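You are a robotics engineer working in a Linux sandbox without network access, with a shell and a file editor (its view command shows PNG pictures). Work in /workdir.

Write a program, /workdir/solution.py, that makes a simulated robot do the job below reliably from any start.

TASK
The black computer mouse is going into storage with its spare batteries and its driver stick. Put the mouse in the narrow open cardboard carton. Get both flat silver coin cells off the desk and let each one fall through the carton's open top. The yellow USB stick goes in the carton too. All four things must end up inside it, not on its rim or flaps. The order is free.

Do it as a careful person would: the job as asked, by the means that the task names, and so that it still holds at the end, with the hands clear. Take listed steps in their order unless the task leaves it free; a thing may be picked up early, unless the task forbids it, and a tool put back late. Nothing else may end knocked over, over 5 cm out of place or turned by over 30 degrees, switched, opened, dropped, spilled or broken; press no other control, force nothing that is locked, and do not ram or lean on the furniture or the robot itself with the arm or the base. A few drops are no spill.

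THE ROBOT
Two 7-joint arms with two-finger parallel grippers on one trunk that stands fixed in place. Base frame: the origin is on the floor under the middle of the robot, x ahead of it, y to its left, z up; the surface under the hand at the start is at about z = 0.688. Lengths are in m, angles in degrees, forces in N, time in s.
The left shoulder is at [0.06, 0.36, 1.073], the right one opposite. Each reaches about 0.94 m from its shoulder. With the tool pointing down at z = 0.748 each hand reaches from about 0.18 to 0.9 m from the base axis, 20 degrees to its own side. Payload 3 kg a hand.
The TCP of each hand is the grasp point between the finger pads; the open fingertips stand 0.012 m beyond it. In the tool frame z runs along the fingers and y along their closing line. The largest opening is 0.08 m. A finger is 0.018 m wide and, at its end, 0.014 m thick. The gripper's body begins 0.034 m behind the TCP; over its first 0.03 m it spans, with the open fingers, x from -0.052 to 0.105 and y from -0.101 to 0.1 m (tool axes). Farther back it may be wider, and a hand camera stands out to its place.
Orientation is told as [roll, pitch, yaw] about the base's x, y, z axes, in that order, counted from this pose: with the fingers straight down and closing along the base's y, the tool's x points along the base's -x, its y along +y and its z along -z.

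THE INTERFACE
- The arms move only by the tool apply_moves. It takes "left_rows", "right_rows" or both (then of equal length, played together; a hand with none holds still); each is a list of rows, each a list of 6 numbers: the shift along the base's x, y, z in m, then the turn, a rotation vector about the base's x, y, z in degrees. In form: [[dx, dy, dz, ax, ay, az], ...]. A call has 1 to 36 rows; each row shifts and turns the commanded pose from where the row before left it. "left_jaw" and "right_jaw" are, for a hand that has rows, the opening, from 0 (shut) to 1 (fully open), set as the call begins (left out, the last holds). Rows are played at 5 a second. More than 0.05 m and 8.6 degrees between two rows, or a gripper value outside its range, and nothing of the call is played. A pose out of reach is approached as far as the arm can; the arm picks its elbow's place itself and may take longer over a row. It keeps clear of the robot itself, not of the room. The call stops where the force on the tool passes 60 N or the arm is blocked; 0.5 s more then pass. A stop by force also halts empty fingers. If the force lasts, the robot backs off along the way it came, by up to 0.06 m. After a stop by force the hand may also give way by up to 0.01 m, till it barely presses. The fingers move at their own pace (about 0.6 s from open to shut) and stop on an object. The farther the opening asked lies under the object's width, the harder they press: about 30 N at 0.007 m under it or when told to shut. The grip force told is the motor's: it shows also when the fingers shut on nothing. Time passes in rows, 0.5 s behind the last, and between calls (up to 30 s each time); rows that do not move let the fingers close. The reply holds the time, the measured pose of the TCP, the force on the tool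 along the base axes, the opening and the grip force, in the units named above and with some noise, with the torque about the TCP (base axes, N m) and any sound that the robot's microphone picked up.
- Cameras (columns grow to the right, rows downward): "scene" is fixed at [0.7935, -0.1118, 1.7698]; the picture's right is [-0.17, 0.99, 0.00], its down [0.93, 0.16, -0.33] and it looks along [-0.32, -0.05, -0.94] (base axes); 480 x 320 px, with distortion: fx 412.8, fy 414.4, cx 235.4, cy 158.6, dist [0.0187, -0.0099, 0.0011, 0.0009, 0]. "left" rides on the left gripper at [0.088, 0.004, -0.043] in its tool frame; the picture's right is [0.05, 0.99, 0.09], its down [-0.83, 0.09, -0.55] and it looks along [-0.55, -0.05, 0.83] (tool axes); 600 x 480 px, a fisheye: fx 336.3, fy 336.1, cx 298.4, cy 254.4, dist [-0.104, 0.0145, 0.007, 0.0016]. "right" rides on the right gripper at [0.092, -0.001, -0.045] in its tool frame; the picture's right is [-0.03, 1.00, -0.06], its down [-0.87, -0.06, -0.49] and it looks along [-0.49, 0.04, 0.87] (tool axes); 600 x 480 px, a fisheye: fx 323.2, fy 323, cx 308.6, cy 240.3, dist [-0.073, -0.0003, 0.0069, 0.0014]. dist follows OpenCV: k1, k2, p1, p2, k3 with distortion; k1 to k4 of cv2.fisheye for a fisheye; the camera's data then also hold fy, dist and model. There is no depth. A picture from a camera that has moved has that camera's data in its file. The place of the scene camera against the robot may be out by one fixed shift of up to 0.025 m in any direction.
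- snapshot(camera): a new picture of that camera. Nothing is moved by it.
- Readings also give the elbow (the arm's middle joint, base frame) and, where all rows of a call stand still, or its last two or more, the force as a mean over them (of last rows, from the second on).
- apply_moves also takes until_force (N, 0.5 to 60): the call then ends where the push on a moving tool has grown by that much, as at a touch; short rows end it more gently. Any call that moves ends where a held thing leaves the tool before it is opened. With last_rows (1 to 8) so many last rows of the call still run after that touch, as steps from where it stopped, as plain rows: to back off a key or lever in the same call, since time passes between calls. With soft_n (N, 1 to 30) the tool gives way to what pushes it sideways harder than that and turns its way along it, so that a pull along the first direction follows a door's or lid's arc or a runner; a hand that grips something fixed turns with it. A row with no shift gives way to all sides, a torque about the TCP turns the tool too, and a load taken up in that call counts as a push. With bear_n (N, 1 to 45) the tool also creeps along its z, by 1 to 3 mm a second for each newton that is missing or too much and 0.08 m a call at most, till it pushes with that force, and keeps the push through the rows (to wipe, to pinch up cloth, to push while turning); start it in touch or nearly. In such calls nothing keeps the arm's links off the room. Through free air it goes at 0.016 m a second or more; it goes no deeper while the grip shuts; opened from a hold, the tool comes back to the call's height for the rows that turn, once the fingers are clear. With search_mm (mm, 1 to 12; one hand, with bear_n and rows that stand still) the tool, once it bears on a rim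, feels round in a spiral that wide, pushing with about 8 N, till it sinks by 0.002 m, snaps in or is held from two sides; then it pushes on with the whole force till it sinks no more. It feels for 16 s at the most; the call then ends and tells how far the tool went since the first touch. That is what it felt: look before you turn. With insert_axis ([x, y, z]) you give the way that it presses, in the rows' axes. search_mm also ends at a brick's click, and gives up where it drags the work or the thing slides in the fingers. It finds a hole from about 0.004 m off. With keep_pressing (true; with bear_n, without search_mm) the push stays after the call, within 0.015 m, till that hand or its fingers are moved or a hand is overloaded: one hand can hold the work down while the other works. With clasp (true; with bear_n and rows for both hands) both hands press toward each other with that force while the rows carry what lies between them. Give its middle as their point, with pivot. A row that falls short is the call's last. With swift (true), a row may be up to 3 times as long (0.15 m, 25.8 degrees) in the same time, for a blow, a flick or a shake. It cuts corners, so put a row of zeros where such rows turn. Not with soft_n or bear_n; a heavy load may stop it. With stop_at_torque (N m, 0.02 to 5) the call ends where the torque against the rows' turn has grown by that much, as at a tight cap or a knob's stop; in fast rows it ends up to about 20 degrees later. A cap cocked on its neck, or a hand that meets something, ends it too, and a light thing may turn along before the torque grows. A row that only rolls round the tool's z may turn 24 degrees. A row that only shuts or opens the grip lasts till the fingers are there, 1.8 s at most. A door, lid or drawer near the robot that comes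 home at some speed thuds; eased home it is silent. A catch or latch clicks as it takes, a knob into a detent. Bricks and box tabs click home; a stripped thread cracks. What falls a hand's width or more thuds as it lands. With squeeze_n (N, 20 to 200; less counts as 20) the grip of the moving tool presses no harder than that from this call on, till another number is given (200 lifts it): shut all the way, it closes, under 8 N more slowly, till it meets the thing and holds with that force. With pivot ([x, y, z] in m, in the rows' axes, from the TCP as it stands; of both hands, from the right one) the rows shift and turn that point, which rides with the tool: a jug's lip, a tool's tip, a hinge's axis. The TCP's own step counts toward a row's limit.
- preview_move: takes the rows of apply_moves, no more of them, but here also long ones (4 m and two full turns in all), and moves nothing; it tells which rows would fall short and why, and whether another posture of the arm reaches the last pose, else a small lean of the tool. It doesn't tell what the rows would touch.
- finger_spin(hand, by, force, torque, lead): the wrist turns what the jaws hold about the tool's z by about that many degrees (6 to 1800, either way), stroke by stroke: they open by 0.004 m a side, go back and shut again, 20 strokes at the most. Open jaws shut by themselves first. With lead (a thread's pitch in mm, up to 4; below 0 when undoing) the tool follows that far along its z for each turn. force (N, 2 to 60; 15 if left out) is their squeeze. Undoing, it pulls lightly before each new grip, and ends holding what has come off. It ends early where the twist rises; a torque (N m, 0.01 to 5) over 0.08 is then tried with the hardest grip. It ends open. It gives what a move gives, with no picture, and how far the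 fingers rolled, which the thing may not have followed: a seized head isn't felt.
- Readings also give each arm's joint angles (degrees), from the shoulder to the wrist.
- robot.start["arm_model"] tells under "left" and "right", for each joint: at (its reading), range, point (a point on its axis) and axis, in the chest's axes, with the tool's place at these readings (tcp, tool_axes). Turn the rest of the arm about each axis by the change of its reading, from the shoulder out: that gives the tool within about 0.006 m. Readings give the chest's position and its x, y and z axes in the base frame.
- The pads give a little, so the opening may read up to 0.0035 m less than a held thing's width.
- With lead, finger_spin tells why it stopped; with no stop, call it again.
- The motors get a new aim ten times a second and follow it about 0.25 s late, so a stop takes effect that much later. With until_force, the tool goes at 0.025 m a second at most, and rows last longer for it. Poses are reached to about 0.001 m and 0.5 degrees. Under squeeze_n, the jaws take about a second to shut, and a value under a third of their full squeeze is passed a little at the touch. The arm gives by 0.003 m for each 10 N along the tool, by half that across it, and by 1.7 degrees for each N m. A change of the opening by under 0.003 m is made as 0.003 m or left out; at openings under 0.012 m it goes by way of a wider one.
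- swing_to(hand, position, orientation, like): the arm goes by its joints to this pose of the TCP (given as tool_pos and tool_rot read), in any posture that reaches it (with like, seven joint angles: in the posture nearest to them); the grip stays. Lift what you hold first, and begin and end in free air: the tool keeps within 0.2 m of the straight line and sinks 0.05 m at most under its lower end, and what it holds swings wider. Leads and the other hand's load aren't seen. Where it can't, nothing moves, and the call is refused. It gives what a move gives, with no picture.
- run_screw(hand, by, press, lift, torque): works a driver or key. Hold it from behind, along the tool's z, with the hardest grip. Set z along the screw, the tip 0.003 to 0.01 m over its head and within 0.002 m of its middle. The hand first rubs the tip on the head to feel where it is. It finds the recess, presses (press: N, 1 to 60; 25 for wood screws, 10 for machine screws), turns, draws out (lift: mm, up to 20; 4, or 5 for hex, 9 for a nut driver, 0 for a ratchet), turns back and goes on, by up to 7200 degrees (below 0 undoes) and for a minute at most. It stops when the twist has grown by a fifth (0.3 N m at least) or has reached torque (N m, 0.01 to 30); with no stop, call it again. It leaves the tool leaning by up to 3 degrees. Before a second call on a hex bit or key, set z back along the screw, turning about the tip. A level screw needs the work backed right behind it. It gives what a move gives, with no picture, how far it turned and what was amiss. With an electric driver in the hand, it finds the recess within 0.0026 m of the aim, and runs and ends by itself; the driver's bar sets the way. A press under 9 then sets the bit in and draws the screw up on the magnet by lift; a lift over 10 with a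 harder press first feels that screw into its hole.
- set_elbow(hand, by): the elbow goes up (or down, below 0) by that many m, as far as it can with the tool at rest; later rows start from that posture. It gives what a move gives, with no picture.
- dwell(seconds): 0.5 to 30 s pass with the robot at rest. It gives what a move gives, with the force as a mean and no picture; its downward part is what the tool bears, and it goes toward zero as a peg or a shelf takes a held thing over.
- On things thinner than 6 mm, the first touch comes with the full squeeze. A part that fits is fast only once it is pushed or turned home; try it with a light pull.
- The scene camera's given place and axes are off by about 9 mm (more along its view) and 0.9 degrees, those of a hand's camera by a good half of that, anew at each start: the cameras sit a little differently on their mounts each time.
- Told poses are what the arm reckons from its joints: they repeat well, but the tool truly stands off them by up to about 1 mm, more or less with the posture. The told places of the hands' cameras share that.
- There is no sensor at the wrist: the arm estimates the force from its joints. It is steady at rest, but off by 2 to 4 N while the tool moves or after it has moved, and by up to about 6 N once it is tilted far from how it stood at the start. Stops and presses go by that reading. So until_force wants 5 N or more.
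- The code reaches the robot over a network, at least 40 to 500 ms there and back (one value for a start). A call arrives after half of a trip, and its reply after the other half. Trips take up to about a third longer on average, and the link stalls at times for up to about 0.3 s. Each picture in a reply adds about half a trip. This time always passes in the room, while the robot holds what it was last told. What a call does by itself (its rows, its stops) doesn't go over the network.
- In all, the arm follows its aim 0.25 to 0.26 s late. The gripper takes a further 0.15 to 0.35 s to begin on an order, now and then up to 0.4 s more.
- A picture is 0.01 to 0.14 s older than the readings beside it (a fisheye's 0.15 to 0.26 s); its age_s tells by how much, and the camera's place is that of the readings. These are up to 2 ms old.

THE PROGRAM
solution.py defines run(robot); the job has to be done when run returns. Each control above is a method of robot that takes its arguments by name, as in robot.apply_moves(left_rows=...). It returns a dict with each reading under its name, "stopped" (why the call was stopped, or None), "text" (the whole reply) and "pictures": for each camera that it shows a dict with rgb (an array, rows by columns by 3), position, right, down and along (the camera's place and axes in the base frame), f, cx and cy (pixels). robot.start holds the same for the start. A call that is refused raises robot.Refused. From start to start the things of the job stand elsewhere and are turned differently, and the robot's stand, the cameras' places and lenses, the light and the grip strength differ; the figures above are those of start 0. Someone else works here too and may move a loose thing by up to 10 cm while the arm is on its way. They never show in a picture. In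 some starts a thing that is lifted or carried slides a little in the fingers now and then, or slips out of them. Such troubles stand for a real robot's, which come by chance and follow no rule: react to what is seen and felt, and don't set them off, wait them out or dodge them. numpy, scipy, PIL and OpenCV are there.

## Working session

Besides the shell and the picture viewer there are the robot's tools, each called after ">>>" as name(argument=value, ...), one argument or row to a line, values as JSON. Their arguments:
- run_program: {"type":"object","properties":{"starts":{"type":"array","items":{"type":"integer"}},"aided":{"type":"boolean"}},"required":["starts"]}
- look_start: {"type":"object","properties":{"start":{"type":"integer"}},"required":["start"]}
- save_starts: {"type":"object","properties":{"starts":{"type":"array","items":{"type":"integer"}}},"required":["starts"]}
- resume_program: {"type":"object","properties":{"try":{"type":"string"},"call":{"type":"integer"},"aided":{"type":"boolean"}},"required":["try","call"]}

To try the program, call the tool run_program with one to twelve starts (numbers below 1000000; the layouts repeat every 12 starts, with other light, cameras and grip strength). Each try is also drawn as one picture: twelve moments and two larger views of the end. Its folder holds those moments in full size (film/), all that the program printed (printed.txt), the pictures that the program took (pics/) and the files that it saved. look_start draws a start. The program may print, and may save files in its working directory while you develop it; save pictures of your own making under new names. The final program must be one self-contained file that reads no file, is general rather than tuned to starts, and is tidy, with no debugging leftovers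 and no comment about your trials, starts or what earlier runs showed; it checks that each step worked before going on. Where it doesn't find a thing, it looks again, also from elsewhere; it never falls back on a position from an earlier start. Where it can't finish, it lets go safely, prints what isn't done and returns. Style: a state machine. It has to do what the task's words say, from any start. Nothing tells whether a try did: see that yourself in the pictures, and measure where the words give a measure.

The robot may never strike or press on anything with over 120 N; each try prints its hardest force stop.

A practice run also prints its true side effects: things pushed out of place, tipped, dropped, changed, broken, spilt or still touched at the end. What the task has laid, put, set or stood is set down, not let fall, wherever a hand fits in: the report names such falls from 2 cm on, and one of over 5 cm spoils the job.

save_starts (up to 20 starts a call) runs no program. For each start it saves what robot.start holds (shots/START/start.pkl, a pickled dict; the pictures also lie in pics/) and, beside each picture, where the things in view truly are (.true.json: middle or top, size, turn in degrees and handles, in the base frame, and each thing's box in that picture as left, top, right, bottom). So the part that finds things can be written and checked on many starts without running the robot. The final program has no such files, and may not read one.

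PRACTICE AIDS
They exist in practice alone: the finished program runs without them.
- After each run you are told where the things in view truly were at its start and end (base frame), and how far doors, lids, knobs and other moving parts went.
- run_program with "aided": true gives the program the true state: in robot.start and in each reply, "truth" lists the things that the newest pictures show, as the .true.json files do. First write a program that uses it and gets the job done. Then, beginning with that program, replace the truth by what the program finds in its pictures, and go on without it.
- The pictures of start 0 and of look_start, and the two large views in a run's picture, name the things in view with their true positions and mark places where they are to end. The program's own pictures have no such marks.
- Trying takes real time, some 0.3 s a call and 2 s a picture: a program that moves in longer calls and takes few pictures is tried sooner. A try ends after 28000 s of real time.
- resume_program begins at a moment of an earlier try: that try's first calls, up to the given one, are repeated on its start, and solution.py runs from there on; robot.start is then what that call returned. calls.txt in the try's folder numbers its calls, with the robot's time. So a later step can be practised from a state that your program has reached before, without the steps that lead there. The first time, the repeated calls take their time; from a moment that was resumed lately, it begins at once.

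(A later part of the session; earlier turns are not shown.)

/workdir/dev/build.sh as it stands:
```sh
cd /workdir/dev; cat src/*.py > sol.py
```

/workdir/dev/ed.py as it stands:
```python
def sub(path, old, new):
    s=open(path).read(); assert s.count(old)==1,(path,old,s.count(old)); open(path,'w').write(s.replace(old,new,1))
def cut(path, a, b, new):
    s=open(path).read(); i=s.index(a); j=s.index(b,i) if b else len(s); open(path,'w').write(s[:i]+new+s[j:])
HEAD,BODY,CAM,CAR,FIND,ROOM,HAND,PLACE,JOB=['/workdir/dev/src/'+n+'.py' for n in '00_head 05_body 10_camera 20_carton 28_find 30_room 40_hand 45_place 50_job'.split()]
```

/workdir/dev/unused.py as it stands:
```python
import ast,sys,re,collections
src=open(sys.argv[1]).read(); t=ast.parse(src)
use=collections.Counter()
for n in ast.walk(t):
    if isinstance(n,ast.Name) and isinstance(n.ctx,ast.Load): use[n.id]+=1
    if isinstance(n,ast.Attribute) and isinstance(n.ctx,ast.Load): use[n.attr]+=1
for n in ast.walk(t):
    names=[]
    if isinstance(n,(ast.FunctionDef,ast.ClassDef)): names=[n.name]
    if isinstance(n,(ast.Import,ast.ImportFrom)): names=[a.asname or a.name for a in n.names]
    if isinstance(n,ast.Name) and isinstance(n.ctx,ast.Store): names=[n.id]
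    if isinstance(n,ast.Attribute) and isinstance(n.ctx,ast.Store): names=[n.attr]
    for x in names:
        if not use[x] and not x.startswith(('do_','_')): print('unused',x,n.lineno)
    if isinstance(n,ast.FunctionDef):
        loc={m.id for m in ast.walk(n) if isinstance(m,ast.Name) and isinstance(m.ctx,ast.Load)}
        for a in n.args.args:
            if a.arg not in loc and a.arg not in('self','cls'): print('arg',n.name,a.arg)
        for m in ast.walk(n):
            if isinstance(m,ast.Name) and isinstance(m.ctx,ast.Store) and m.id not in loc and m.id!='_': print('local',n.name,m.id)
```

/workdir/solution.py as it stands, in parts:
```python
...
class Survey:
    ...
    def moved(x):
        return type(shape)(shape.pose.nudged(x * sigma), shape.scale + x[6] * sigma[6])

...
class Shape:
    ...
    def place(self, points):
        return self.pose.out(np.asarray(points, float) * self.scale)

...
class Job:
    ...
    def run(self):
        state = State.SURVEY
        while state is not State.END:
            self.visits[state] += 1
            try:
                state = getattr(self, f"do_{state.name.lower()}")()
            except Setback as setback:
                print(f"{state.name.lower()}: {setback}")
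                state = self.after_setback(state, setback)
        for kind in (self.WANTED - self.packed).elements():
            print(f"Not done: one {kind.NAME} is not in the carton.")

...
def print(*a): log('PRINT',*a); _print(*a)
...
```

```bash
cd /workdir; cat dev/final.sh; sh dev/final.sh; python3 dev/unused.py solution.py; awk 'length>120' solution.py; wc -l solution.py; grep -n -i "truth\|log(\|open(\|pickle\|trial\|start [0-9]\|earlier run\|debug\|TODO" solution.py; sed -n 1,125p solution.py
```

```text
cd /workdir; sh dev/build.sh
python3 - <<'PY'
import re
s=open('/workdir/dev/sol.py').read()
s=re.sub(r'(?m)^ *log\(.*\n','',s)
s=re.sub(r'\n+(# -{20})',r'\n\n\n\1',s)
open('/workdir/solution.py','w').write(s.rstrip()+'\n')
PY
    FOOTPRINT, STRAY_POINTS = (0.014, 0.014), 8     # half the patch that it covers; so many raised points may show there
2210 solution.py
503:            trial, parts = moved(y), [y]
505:                miss = ((view.project(trial.place(middles)) - uv) * normal).sum(1)
796:        now, then = (np.log(cv2.GaussianBlur(rgb.mean(2), (0, 0), 1.2) + 0.006)
1818:            warmth, shade = np.log(colours[..., 0] / colours[..., 2]), colours.mean(2)
"""Packs the mouse, both coin cells and the USB stick into the open carton.

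The hand cameras survey the desk. Each thing is then looked at closely, picked up, lowered into the carton's mouth
as far as the hand fits, let go and looked for inside. The mouse changes hands on the way, so that it goes in tail
first. The state machine is the class Job at the end of the file.
"""
import copy
import itertools
from collections import Counter, namedtuple
from contextlib import suppress
from enum import Enum, auto
from functools import cached_property

import cv2
import numpy as np
from scipy import ndimage, sparse
from scipy.optimize import least_squares
from scipy.sparse.csgraph import connected_components
from scipy.spatial import ConvexHull, cKDTree
from scipy.spatial.transform import Rotation

HANDS = ("left", "right")
X, Y, Z = np.eye(3)
TOOL_DOWN = np.diag([-1.0, 1.0, -1.0])


# ---------------------------------------------------------------- geometry

def unit(v):
    v = np.asarray(v, float)
    return v / (np.linalg.norm(v, axis=-1, keepdims=True) + 1e-12)


def turn(axis, degrees):
    return Rotation.from_rotvec(unit(axis) * degrees, degrees=True).as_matrix()


def heading(v):
    return float(np.degrees(np.arctan2(v[1], v[0])))


def level(degrees):
    """The level unit vector with this heading."""
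    return np.array([np.cos(np.radians(degrees)), np.sin(np.radians(degrees)), 0.0])


def wrap(degrees):
    return (degrees + 180) % 360 - 180


def gap(a, b):
    """Distance between two places, seen from above."""
    return float(np.hypot(a[0] - b[0], a[1] - b[1]))


class Pose:
    """A rigid frame: the columns of R are its axes, p is its origin."""

    def __init__(self, p=(0, 0, 0), R=None):
        self.p = np.array(p, float)
        self.R = np.eye(3) if R is None else np.array(R, float)

    def __matmul__(self, other):
        return Pose(self.p + self.R @ other.p, self.R @ other.R)

    def inverse(self):
        return Pose(-self.p @ self.R, self.R.T)

    def out(self, points):
        return np.asarray(points, float) @ self.R.T + self.p

    def into(self, points):
        return (np.asarray(points, float) - self.p) @ self.R

    def shifted(self, d):
        return Pose(self.p + d, self.R)

    def at_height(self, z):
        return Pose([self.p[0], self.p[1], z], self.R)

    def nudged(self, step):
        """Moved by a shift and a rotation vector (radians), both in its own axes."""
        return self @ Pose(step[:3], Rotation.from_rotvec(step[3:6]).as_matrix())

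    def step_to(self, other):
        """Shift and rotation vector (degrees) in base axes that lead to the other pose."""
        return np.r_[other.p - self.p, Rotation.from_matrix(other.R @ self.R.T).as_rotvec(degrees=True)]

    def stepped(self, step):
        return Pose(self.p + step[:3], Rotation.from_rotvec(step[3:], degrees=True).as_matrix() @ self.R)


# ---------------------------------------------------------------- the robot's shape

MAX_OPENING = 0.08
TIP = 0.0124            # fingertips beyond the TCP
PAD_HALF = 0.009        # half the width of a finger
FINGER = 0.015          # its thickness
FINGER_BOXES = 6
VISIBLE_BOXES = 7       # fingers and palm: the boxes that the hand's own camera can see


def hand_boxes(opening, lens):
    """The hand as boxes (low corner, high corner) in the tool frame, with its camera's lens at that place."""
    inner = opening / 2
    boxes = []
    for half_x, y0, y1, z0, z1 in ((PAD_HALF, 0.0, FINGER, -0.007, TIP), (0.0105, 0.002, 0.021, -0.016, -0.007),
                                   (0.0105, 0.006, 0.0265, -0.036, -0.016)):
        boxes.append(([-half_x, inner + y0, z0], [half_x, inner + y1, z1]))
        boxes.append(([-half_x, -inner - y1, z0], [half_x, -inner - y0, z1]))
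    boxes += [([-0.022, -0.102, -0.09], [0.022, 0.102, -0.034]),       # palm
              ([-0.034, -0.104, -0.145], [0.034, 0.104, -0.09]),       # back of the hand
              ([-0.053, -0.019, -0.087], [-0.022, 0.019, -0.043]),     # block opposite the camera
              ([0.022, -0.014, -0.1], [0.062, 0.014, -0.074]),         # the camera's bracket and its housing
              ([0.062, -0.014, -0.09], [0.09, 0.014, -0.06]),
              (lens + [-0.016, -0.02, -0.035], lens + [0.003, 0.02, 0.0]),
              (lens + [0.003, -0.02, -0.035], lens + [0.025, 0.02, -0.013])]
    return np.array(boxes)


def box_corners(low, high):
    return np.array(list(itertools.product(*zip(low, high))))


def lattice(low, high, spacing):
```

```bash
cd /workdir; cat dev/src/10_camera.py; cat dev/src/20_carton.py
```

```text
# ---------------------------------------------------------------- cameras

def bilinear(image, uv):
    """Values of an image at pixel places of any shape (..., 2); zero outside."""
    flat = np.asarray(uv, np.float32).reshape(-1, 2)
    rows = max(1, -(-len(flat) // 1024))
    grid = np.zeros((rows * 1024, 2), np.float32)
    grid[:len(flat)] = flat
    values = cv2.remap(image, grid.reshape(rows, 1024, 2), None, cv2.INTER_LINEAR)
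    return values.reshape((-1,) + image.shape[2:])[:len(flat)].reshape(np.shape(uv)[:-1] + image.shape[2:])


def plane_grid(centre, half, cell, z):
    """Points of a level square patch; rows run along x and columns along y."""
    steps = np.arange(-round(half / cell), round(half / cell) + 1) * cell
    x, y = np.meshgrid(centre[0] + steps, centre[1] + steps, indexing="ij")
    return np.stack([x, y, np.full_like(x, z)], -1)


class View:
    """One fisheye picture from a hand camera, with its told and its corrected pose."""

    def __init__(self, hand, picture, tool, opening):
        self.hand, self.tool, self.opening = hand, tool, opening
        self.rgb = np.ascontiguousarray(picture["rgb"], np.uint8)
        u, _, vt = np.linalg.svd(np.array([picture["right"], picture["down"], picture["along"]], float).T)
        self.told = self.pose = Pose(picture["position"], u @ vt)
        self.focal = np.array([picture["f"], picture.get("fy", picture["f"])], float)
        self.centre = np.array([picture["cx"], picture["cy"]], float)
        self.dist = np.r_[np.array(picture.get("dist", []), float), np.zeros(5)]
        self.fisheye = picture.get("model") == "fisheye"
        self.lit = self._image_circle()
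        self.features = None
        self.set_pose(self.told)
        self.white = self._white()

    def _white(self):
        """The colour of the light, plain surfaces in the picture."""
        pixels = self.rgb[::4, ::4][self.lit[::4, ::4]].astype(np.float32)
        palest = np.argsort(pixels.min(1))
        return np.median(pixels[palest[int(0.8 * len(pixels)):int(0.95 * len(pixels))]], 0) + 1

    @cached_property
    def lifted(self):
        """The picture with its darkest parts smoothed and spread, so that black shows against nearly black."""
        grey = cv2.GaussianBlur(self.rgb.mean(2, dtype=np.float32), (0, 0), 1.2)[..., None]
        return grey + np.clip((grey - 8) / 24, 0, 1) * (self.rgb - grey) + 25 * (1 - np.exp(-grey / 8))

    def _image_circle(self):
        rows, cols = np.indices(self.rgb.shape[:2])
        radius = np.hypot(cols - self.centre[0], rows - self.centre[1]).astype(int)
        bright = cv2.blur(self.rgb, (3, 3)).max(axis=2) > 25
        share = np.bincount(radius.ravel(), bright.ravel()) / np.maximum(np.bincount(radius.ravel()), 1)
        return radius < np.max(np.flatnonzero(share > 0.05), initial=250) - 5

    def set_pose(self, pose):
        """Takes a corrected pose and masks out the camera's own hand."""
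        self.pose = pose
        own = np.zeros(self.rgb.shape[:2], np.uint8)
        for low, high in hand_boxes(self.opening, self.tool.into(pose.p))[:VISIBLE_BOXES]:
            for face in box_faces(low - 0.002, high + 0.002):
                cv2.fillPoly(own, [np.round(self.project(self.tool.out(face))).astype(np.int32)], 1)
        self.valid = (self.lit & (own == 0)).astype(np.float32)
        self.valid[[0, 1, -2, -1], :] = self.valid[:, [0, 1, -2, -1]] = 0

    def without(self, points):
        """A copy that is blind where the hull of these points stands in the way."""
        masked = copy.copy(self)
        hull = cv2.convexHull(np.round(self.project(points)).astype(np.int32))
        masked.valid = cv2.polylines(cv2.fillConvexPoly(self.valid.copy(), hull, 0), [hull], True, 0, 2)
        return masked

    def _radius(self, angle):
        if self.fisheye:
            return angle * np.polyval(np.r_[self.dist[3::-1], 1], np.minimum(angle, 1.35) ** 2)
        tangent = np.tan(np.minimum(angle, 1.4))
        return tangent * np.polyval(np.r_[self.dist[[4, 1, 0]], 1], np.minimum(tangent, 1.3) ** 2)

    def project(self, points):
        q = self.pose.into(points)
        off_axis = np.hypot(q[..., 0], q[..., 1]) + 1e-12
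        scale = self._radius(np.arctan2(off_axis, q[..., 2])) / off_axis
        return q[..., :2] * scale[..., None] * self.focal + self.centre

    def sees(self, points):
        return bilinear(self.valid, self.project(points)) > 0.99

    def colours(self, points):
        """The colours at these places and whether the picture shows them."""
        uv = self.project(points)
        return bilinear(self.rgb, uv), bilinear(self.valid, uv) > 0.99

    def find_features(self, z):
        """Upright SIFT features of the picture as it would look from straight above."""
        drop = self.pose.p[2] - z
        cell = drop / 330
        grid = plane_grid(self.pose.p + 0.6 * drop * self.pose.R[:, 2], 1.2 * drop, cell, z)
        rgb, seen = self.colours(grid)
        grey = (255 * (cv2.cvtColor(rgb, cv2.COLOR_RGB2GRAY) / 255) ** 0.7).astype(np.uint8)
        sift = cv2.SIFT_create(2000, contrastThreshold=0.015)
        found = sift.detect(grey, cv2.erode(seen.astype(np.uint8), np.ones((15, 15), np.uint8)))
        upright = [cv2.KeyPoint(x, y, size, 0, 0, octave) for (x, y), size, octave
                   in sorted({(k.pt, k.size, k.octave) for k in found if k.size < 14})]
        if len(upright) < 10:
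            return
        upright, descriptors = sift.compute(grey, upright)
        places = grid[0, 0] + cell * np.array([[k.pt[1] - 0.25, k.pt[0] - 0.25, 0] for k in upright])
        self.features = (unit(self.pose.into(places)), descriptors)


class Survey:
    """Matches features between views to find the cameras' mounting errors and a point cloud."""

    MOUNT_SIGMA = np.array([0.005] * 3 + [0.009] * 3)
    VIEW_SIGMA = np.array([0.0003] * 3 + [0.0005] * 3)

    def __init__(self):
        self.views, self.matches = [], []
        self.mount = {hand: np.zeros(6) for hand in HANDS}
        self.cloud = np.zeros((0, 3))

    def correct(self, view):
        view.set_pose(view.told.nudged(self.mount[view.hand]))
        return view

    def add(self, view, z):
        view.find_features(z)
        if view.features is None:
            return
        for i, other in enumerate(self.views):
            pairs = self._match(other, view)
            if len(pairs) >= 8:
                self.matches.append((i, len(self.views), pairs))
        self.views.append(view)

    @staticmethod
    def _match(a, b):
        base = b.pose.p - a.pose.p
        if np.linalg.norm(base) < 0.02:
            return []
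        da, db = (np.sqrt(v.features[1] / (v.features[1].sum(1, keepdims=True) + 1)) for v in (a, b))
        distance = np.sqrt(np.maximum(2 - 2 * da @ db.T, 0))
        i, j = np.arange(len(da)), distance.argmin(1)
        good = (distance[i, j] < 0.8 * np.partition(distance, 1, axis=1)[:, 1]) & (distance.argmin(0)[j] == i)
        ray_a, ray_b = a.features[0] @ a.pose.R.T, b.features[0][j] @ b.pose.R.T
        good &= np.abs((unit(np.cross(base, ray_a)) * ray_b).sum(1)) < 0.09
        return np.c_[i, j][good]

    def _tracks(self):
        """For each observation of a matched feature: its track, its view and its ray."""
        first = np.cumsum([0] + [len(v.features[0]) for v in self.views])
        links = np.vstack([pairs + [first[i], first[j]] for i, j, pairs in self.matches])
        graph = sparse.coo_matrix((np.ones(len(links)), links.T), shape=(first[-1],) * 2)
        track = connected_components(graph, directed=False)[1]
        view = np.repeat(np.arange(len(self.views)), np.diff(first))
        size = np.bincount(track)
        distinct = np.bincount(np.unique(np.c_[track, view], axis=0)[:, 0])
        keep = ((size > 1) & (size == distinct))[track]
        rays = np.vstack([v.features[0] for v in self.views])
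        return np.unique(track[keep], return_inverse=True)[1], view[keep], rays[keep]

    def adjust(self):
        """Robust bundle adjustment of both mounts and of a small error for each view."""
        if not self.matches:
            return
        track, view, local = self._tracks()
        count, n = len(self.views), len(track)
        owner = np.eye(2)[[HANDS.index(v.hand) for v in self.views]]
        spread = np.kron(np.c_[owner, np.eye(count)], np.eye(6))
        prior = 1 / np.r_[np.tile(self.MOUNT_SIGMA, 2), np.tile(self.VIEW_SIGMA, count)] ** 2
        state = np.r_[self.mount["left"], self.mount["right"], np.zeros(6 * count)]
        gather = sparse.csr_matrix((np.ones(n), (track, np.arange(n))))
        weight = np.ones(n)
        for tolerance in (12, 8, 5, 3, 2, 1.2, 0.8, 0.8, 0.8):
            poses = [v.told.nudged(e) for v, e in zip(self.views, (spread @ state).reshape(-1, 6))]
            R, p = np.array([q.R for q in poses])[view], np.array([q.p for q in poses])[view]
            ray = np.einsum("nij,nj->ni", R, local)
            across = np.eye(3) - ray[:, :, None] * ray[:, None, :]
            for _ in range(2):
                block = across * weight[:, None, None]
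                inverse = np.linalg.inv((gather @ block.reshape(n, 9)).reshape(-1, 3, 3) + 1e-9 * np.eye(3))
                points = np.einsum("nij,nj->ni", inverse, gather @ np.einsum("nij,nj->ni", block, p))
                depth = ((points[track] - p) * ray).sum(1)
                miss = np.einsum("nij,nj->ni", across, points[track] - p)
                pixels_per_m = 330 / np.clip(depth, 0.08, 3)
                error = np.where((depth > 0.08) & (depth < 3), np.linalg.norm(miss, axis=1) * pixels_per_m, 100)
                used, weight = weight, pixels_per_m ** 2 / (1 + (error / tolerance) ** 2) ** 2
            root = np.sqrt(used)[:, None, None]
            spin = np.cross(ray[:, :, None], R, axis=1) * depth[:, None, None]
            by_view = sparse.bsr_matrix((np.concatenate([-across @ R, spin], 2) * root, view, np.arange(n + 1)),
                                        shape=(3 * n, 6 * count))
            by_point = sparse.bsr_matrix((across * root, track, np.arange(n + 1)))
            mixed = by_point.T @ by_view
            inverse = sparse.bsr_matrix((inverse, np.arange(len(points)), np.arange(len(points) + 1)))
            reduced = (by_view.T @ by_view).toarray() - (mixed.T @ inverse @ mixed).toarray()
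            slope = spread.T @ (by_view.T @ (miss * root[:, 0]).ravel()) + prior * state
            state -= np.linalg.solve(spread.T @ reduced @ spread + np.diag(prior), slope)
        self.mount = {"left": state[:6], "right": state[6:12]}
        for v, e in zip(self.views, (spread @ state).reshape(-1, 6)):
            v.set_pose(v.told.nudged(e))
        seen = gather @ np.ones(n)
        parallax = 1 - np.linalg.norm(gather @ ray, axis=1) / seen
        self.cloud = points[(seen >= 3) & (gather @ (error > 1.0) == 0) & (parallax > 0.004)]


# ---------------------------------------------------------------- fitting shapes to edges

def desk_height(cloud):
    """The lowest well-filled level of the point cloud above the floor."""
    z = np.sort(cloud[cloud[:, 2] > 0.4, 2])
    if len(z) < 30:
        return None
    count = np.searchsorted(z, z + 0.003) - np.searchsorted(z, z - 0.003)
    height = z[np.argmax(count >= 0.3 * count.max())]
    for _ in range(8):
        height = z[np.abs(z - height) < 0.0025].mean()
    return float(height)


def find_edges(view, pieces, reach, plain_black):
    """Looks across short 3-D line pieces (n, 2, 3) for an edge within so many pixels.

    Gives the edge's pixel place, its normal, its offset and a strength from 0 to 1.
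    Round a thing that is plain black, an edge counts the less the more goes on at its inner side."""
    t = np.linspace(0.08, 0.92, 9)[None, :, None]
    uv = view.project(pieces[:, :1] * (1 - t) + pieces[:, 1:] * t)
    normal = unit(uv[:, -1] - uv[:, 0])[:, ::-1] * [1, -1]
    offsets = np.arange(-reach - 2 - 3 * plain_black, reach + 2.1, 0.5)
    probe = uv[:, :, None] + offsets[:, None] * normal[:, None, None]
    profile = np.sqrt(bilinear(view.lifted if plain_black else view.rgb, probe) + np.float32(10))
    steps = profile[:, :, 3:] - profile[:, :, :-3]
    slope = np.linalg.norm(steps.mean(1), axis=2)
    clutter = 0.6 * steps.var(1).sum(2)[:, 1:-1]
    before, here, after = slope[:, :-2], slope[:, 1:-1], slope[:, 2:]
    if plain_black:
        clutter[:, 5:] += np.maximum.accumulate(here ** 2, axis=1)[:, :-5]
    at = offsets[1:-4] + 0.75
    strength = here ** 2 / (here ** 2 + 0.2 ** 2 + clutter) * ((here >= before) & (here > after))
    best = (strength * here ** 0.3 * np.exp(-0.5 * (at / (0.7 * reach)) ** 2)).argmax(1)
    before, here, after, strength = (a[np.arange(len(best)), best] for a in (before, here, after, strength))
    offset = at[best] + np.clip(0.25 * (after - before) / (2 * here - before - after + 1e-9), -0.5, 0.5)
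    seen = bilinear(view.valid, uv).min(1) > 0.99
    return uv[:, 4] + offset[:, None] * normal, normal, offset, strength * seen


def fit_shape(shape, views, sigma, reaches):
    """Moves a shape till its outlines lie on edges in all views.

    sigma tells how far its place, its turn (radians) and its scale may be off."""
    sigma = np.asarray(sigma, float)

    def moved(x):
        return type(shape)(shape.pose.nudged(x * sigma), shape.scale + x[6] * sigma[6])

    x = np.zeros(7)
    for reach in reaches:
        now, targets = moved(x), []
        for view in views:
            pieces = now.outline(view)
            if len(pieces):
                uv, normal, _, strength = find_edges(view, now.place(pieces), reach, shape.PLAIN_BLACK)
                targets.append((view, pieces.mean(1), uv, normal, strength))

        def residuals(y):
            trial, parts = moved(y), [y]
            for view, middles, uv, normal, strength in targets:
                miss = ((view.project(trial.place(middles)) - uv) * normal).sum(1)
                parts.append(strength * miss / np.sqrt(1 + (miss / (0.4 * reach)) ** 2))
            return np.concatenate(parts)

        x = least_squares(residuals, x, method="lm", max_nfev=60).x
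    return moved(x)


def edge_support(shape, views, pixels=1.2):
    """The share of a shape's visible outline that lies on edges."""
    total, count = 0.0, 0
    for view in views:
        pieces = shape.place(shape.outline(view))
        pieces = pieces[view.sees(pieces).all(1)]
        if len(pieces):
            _, _, offset, strength = find_edges(view, pieces, 3, shape.PLAIN_BLACK)
            slack = pixels + 0.25 / np.linalg.norm(pieces[:, 0] - view.pose.p, axis=1)
            total += (strength * (np.abs(offset) < slack)).sum()
            count += len(pieces)
    return total / max(count, 12)


class Shape:
    """A rigid thing of known proportions, at a pose and a scale."""

    PLAIN_BLACK = False

    def __init__(self, pose, scale):
        self.pose, self.scale = pose, scale

    def place(self, points):
        return self.pose.out(np.asarray(points, float) * self.scale)

    def own(self, points):
        return self.pose.into(points) / self.scale

    def carried(self, frame):
        """The same shape with its pose taken from within the frame to the outside."""
        return type(self)(frame @ self.pose, self.scale)

    @property
    def points(self):
        return self.place(self.SKIN)


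# ---------------------------------------------------------------- the carton

class Carton(Shape):
    """An open box: x runs along it, the lid stands up at +y, a small flap leans in at each end."""

    HALF_LENGTH, HALF_WIDTH, RIM = 0.069, 0.0343, 0.113
    FLAP = (0.048, 0.028, 0.1375)       # top corner of an end flap
    LID = (0.069, 0.0432, 0.178)        # top corner of the lid
    TUCK = (0.051, 0.033, 0.192)        # top corner of the lid's tongue

    @classmethod
    def sheets(cls):
        """The card as parallelograms, each a corner and two sides."""
        a, b, h = cls.HALF_LENGTH, cls.HALF_WIDTH, cls.RIM
        (fx, fy, fz), (_, ly, lz), (tx, ty, tz) = cls.FLAP, cls.LID, cls.TUCK
        sheets = [[(-a, b, h), (2 * a, 0, 0), (0, ly - b, lz - h)],
                  [(-tx, ly, lz), (2 * tx, 0, 0), (0, ty - ly, tz - lz)]]
        for side in (-1, 1):
            sheets += [[(-a, side * b, 0), (2 * a, 0, 0), (0, 0, h)],
                       [(side * a, -b, 0), (0, 2 * b, 0), (0, 0, h)],
                       [(side * a, -fy, h), (0, 2 * fy, 0), (side * (fx - a), 0, fz - h)]]
        return np.array(sheets, float)

    @classmethod
    def edges(cls):
        """The free edges and folds of the card, cut into short pieces."""
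        lines = {}
        for number, (o, u, v) in enumerate(cls.sheets()):
            sides = [(o + v, o + u + v), (o, o + v), (o + u, o + u + v)] + ([(o, o + u)] if number != 1 else [])
            lines.update({tuple(np.round(p + q, 4)): (p, q) for p, q in sides})
        pieces = []
        for p, q in lines.values():
            stops = np.linspace(p, q, 1 + max(1, round(np.linalg.norm(q - p) / 0.024)))
            pieces += zip(stops[:-1], stops[1:])
        return np.array(pieces)

    @classmethod
    def hides_own(cls, eye, points):
        """Whether card lies between the eye and each point, all in the carton's own frame."""
        o, u, v = cls.sheets().transpose(1, 0, 2)
        to_sheet = np.linalg.inv(np.stack([u, v, unit(np.cross(u, v))], 2))
        near = np.einsum("sij,nsj->nsi", to_sheet, points[:, None] - o)
        far = np.einsum("sij,sj->si", to_sheet, eye - o)
        crosses = (near[..., 2] * far[:, 2] < 0) & (np.abs(near[..., 2]) > 0.001)
        share = near[..., 2:] / np.where(crosses, near[..., 2] - far[:, 2], 1)[..., None]
        at = (near + share * (far - near))[..., :2]
        return (crosses & (np.abs(at - 0.5) < 0.51).all(2)).any(1)

    def outline(self, view):
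        return CARTON_EDGES[~self.hides_own(self.own(view.pose.p), CARTON_EDGES.mean(1))]

    def surface(self, spacing):
        points = []
        for o, u, v in self.sheets():
            i, j = (np.linspace(0, 1, 2 + int(np.linalg.norm(side) / spacing)) for side in (u, v))
            points.append((o + i[:, None, None] * u + j[:, None] * v).reshape(-1, 3))
        return self.place(np.vstack(points))

    def covers(self, points, margin=0.0):
        """Whether points lie over the carton's footprint."""
        half = np.array([self.HALF_LENGTH, self.HALF_WIDTH]) * self.scale + margin
        return (np.abs(self.pose.into(points)[..., :2]) < half).all(-1)

    def outward(self, point):
        """The outward normal of the wall that faces a point."""
        local = self.own(point)[:2]
        axis = np.argmax(np.abs(local) - (self.HALF_LENGTH, self.HALF_WIDTH))
        return self.pose.R[:, axis] * (1 if local[axis] > 0 else -1)

    @property
    def points(self):
        return self.place(CARTON_EDGES.reshape(-1, 3))

    @property
    def screen(self):
        """Points whose hull hides the carton in a picture, but not what lies right at its foot."""
        points = CARTON_EDGES.reshape(-1, 3)
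        return self.place(points * np.where(points[:, 2:] < 0.8 * self.RIM, [0.92, 0.84, 1], 1))

    @property
    def top(self):
        return self.pose.p[2] + self.TUCK[2] * self.scale + 0.003


CARTON_EDGES = Carton.edges()


def straight_edge_maps(view, z, directions):
    """The view from straight above: for each direction, where a long light edge runs that way."""
    drop = view.pose.p[2] - z
    cell = drop / 260
    grid = plane_grid(view.pose.p + 0.5 * drop * view.pose.R[:, 2], 1.6 * drop, cell, z)
    rgb, seen = view.colours(grid)
    seen = cv2.erode(seen.astype(np.uint8), np.ones((7, 7), np.uint8))
    image = cv2.GaussianBlur(np.sqrt(rgb + np.float32(10)), (0, 0), 0.9)
    grey, tint = image.mean(2), image[..., 0] - image[..., 2]
    along_x, along_y = np.gradient(np.dstack([grey, 0.6 * tint]), axis=(0, 1))
    size = np.sqrt((along_x ** 2 + along_y ** 2).sum(2) + np.float32(0.04 ** 2))
    bright = float(np.percentile(grey[seen > 0], 85)) if seen.any() else 1.0
    light = np.clip((cv2.medianBlur(grey, 5) / bright - 0.45) / 0.2, 0, 1)
    weight = (seen * cv2.dilate(light, np.ones((5, 5), np.uint8)) / size)[..., None]
    along_x, along_y = along_x * weight, along_y * weight
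    maps = {}
    for direction in directions:
        c, s, _ = map(float, level(direction))
        kernel = np.zeros((29, 29), np.float32)
        for step in np.linspace(-14, 14, 113):
            kernel[round(14 + step * c), round(14 + step * s)] += 1 / 113
        line = cv2.filter2D(cv2.addWeighted(along_y, c, along_x, -s, 0), -1, kernel) ** 2
        line = cv2.dilate(line[..., 0] + line[..., 1], np.ones((5, 5), np.uint8))
        maps[direction] = cv2.GaussianBlur(line, (0, 0), 1.2)[::2, ::2].copy()
    dark = cv2.blur((1 - light) * seen, (7, 7))[::2, ::2].copy()
    return maps, dark, grid[0, 0, :2], 2 * cell


def carton_probes():
    """Points on the carton's level edges: (side that shows it, point, direction or None for dark, weight)."""
    (fx, _, fz), (_, ly, lz), (_, ty, tz) = Carton.FLAP, Carton.LID, Carton.TUCK
    a, b, h = Carton.HALF_LENGTH, Carton.HALF_WIDTH, Carton.RIM
    probes = []
    for end in (-a, a):
        for side, y, z, weight in (("any", ly, lz, 1), ("any", ty, tz, 1), ("front", -b, h, 1), ("front", -b, 0, 0.5),
                                   ("back", b, h, 1.5), ("back", b, 0, 1)):
            probes += [(side, (0.42 * end, y, z), 0, weight), (side, (1.6 * end, y, z), 0, -0.6 * weight)]
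        probes += [("any", (np.sign(end) * fx, 0, fz), 90, 0.7), ("any", (end, 0, h), 90, 0.7),
                   ("any", (end, 0, 0), 90, 0.4), ("any", (0.7 * end, (b + ly) / 2, (h + lz) / 2), None, -1)]
    return probes


def carton_guesses(views, z, centre, half, scales, count):
    """The best places and headings for the carton's level edges, by search on a grid."""
    cell, headings, probes = 0.005, range(0, 360, 5), carton_probes()
    grid = plane_grid(centre, half, cell, z)
    score = np.zeros((len(scales), len(headings)) + grid.shape[:2], np.float32)
    for view in views:
        eye = view.pose.p
        if eye[2] < z + Carton.TUCK[2] * max(scales) + 0.02:
            continue
        maps, dark, origin, map_cell = straight_edge_maps(view, z + Carton.RIM, range(0, 180, 5))
        for j, yaw in enumerate(headings):
            R = turn(Z, yaw)
            behind = (eye - grid) @ R[:, 1] > 0.08
            for i, scale in enumerate(scales):
                sums = {"any": 0, "front": 0, "back": 0}
                for side, point, direction, weight in probes:
                    first = grid[0, 0] + scale * R @ point
                    zoom = (eye[2] - z - Carton.RIM) / (eye[2] - first[2])
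                    row, col = (eye[:2] + zoom * (first - eye)[:2] - origin) / map_cell
                    k = zoom * cell / map_cell
                    source = dark if direction is None else maps[(yaw + direction) % 180]
                    sums[side] += weight * cv2.warpAffine(source, np.array([[k, 0, col], [0, k, row]]), behind.shape,
                                                          flags=cv2.INTER_LINEAR | cv2.WARP_INVERSE_MAP)
                score[i, j] += sums["any"] + np.where(behind, sums["back"], sums["front"])
    best_scale, score = score.argmax(0), score.max(0)
    tops = np.argwhere(score == ndimage.maximum_filter(score, 3, mode="wrap"))
    tops = tops[np.argsort(-score[tuple(tops.T)])[:count]]
    return [Carton(Pose(grid[row, col], turn(Z, headings[j])), scales[best_scale[j, row, col]]) for j, row, col in tops]


def refine_carton(carton, views, scale_sigma, reaches=(6, 4, 3, 2)):
    return fit_shape(carton, views, [0.01, 0.01, 0.0006, 0.006, 0.006, 0.1, scale_sigma], reaches)


def prominence(carton, views):
    """By how much the carton's outline fits the views better in its place than just beside it."""
    beside = [Carton(carton.pose @ Pose(0.012 * level(way)), carton.scale) for way in range(45, 360, 90)]
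    return edge_support(carton, views, 1.5) - np.mean([edge_support(other, views, 1.5) for other in beside])


def presence(carton, view):
    """The carton's prominence in one view, whose aim may be off by a pixel or two."""
    ray = carton.pose.p - view.pose.p
    across = 0.004 * np.linalg.norm(ray) * np.linalg.svd(ray[None])[2][1:]
    guesses = [carton] + [carton.carried(Pose(level(way)[:2] @ across)) for way in range(0, 360, 60)]
    return prominence(max(guesses, key=lambda guess: edge_support(guess, [view], 1.5)), [view])


def find_carton(views, z, centre, half, scales=(0.94, 1.0, 1.06, 1.12, 1.18, 1.24)):
    """The carton that fits the views best within a square, or None if nothing fits clearly."""
    near = sorted(views, key=lambda view: gap(view.pose.p, centre))[:5]
    scale_sigma = 0.02 if len(scales) > 1 else 0.002
    guesses = carton_guesses(near, z, centre, half, scales, 200)
    guesses.sort(key=lambda guess: -edge_support(guess, near, 2.5))
    best = max((refine_carton(guess, near, scale_sigma) for guess in guesses[:12]),
               key=lambda fit: edge_support(fit, near))
    twins = [Carton(best.pose @ Pose(R=turn(Z, yaw)), best.scale) for yaw in (0, 180)]
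    best = max((refine_carton(twin, views, scale_sigma) for twin in twins), key=lambda fit: edge_support(fit, views))
    log("   carton found", round(edge_support(best, views), 2), round(prominence(best, views), 2), best.place([0, .0047, .0965]), round(heading(best.pose.R[:, 0])))
    return best if prominence(best, views) > 0.21 else None
```

```bash
cd /workdir/dev; cat > e.py <<'E'
exec(open('ed.py').read())
sub(FIND,'''8     # half the patch that it covers; so many raised points may show there
''','''8                 # half the patch it covers; raised points to allow there
''')
sub(FIND,'''8                 # half the patch it covers; raised points to allow there
''','''8                 # half its patch, and the raised points allowed there
''')
sub(CAR,'trial, parts = moved(y), [y]','shifted, parts = moved(y), [y]')
sub(CAR,'trial.place(middles)','shifted.place(middles)')
sub(HEAD,'import ConvexHull, cKDTree','import ConvexHull, QhullError, cKDTree')
sub(JOB,'''            except Setback as setback:
''','''            except (Setback, np.linalg.LinAlgError, QhullError) as setback:     # a degenerate fit is a setback too
''')
E
python3 e.py; cd ..; python3 -c "import scipy;print(scipy.__version__)"; sh dev/final.sh; python3 dev/unused.py solution.py; awk 'length>120' solution.py; python3 -c "import solution"; python3 -m pyflakes solution.py 2>&1 | head; sed -n '/^class Cell/,/^    @classmethod/p' solution.py; cp solution.py dev/final_v1.py
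```

```text
1.16.1
python3.13: No module named pyflakes
class Cell(LooseThing):
    """A coin cell lying flat."""

    NAME, WIDTH, HEIGHT = "coin cell", 0.0187, 0.0028
    FROM_AFAR, FROM_CLOSE, IF_EXPECTED = 0.55, 0.72, 0.57       # the least scores that count as a sighting
    FOOTPRINT, STRAY_POINTS = (0.014, 0.014), 8                 # half its patch, and the raised points allowed there
    GRIP_RANGE = (0.0145, 0.021)
    SEARCH_AREA = ([0.6, 0.1], 0.5)
    RING = np.array([level(a) for a in range(0, 360, 3)]) * WIDTH / 2
    SKIN = np.vstack([RING[::10], RING[::10] + HEIGHT * Z])

    @classmethod
```

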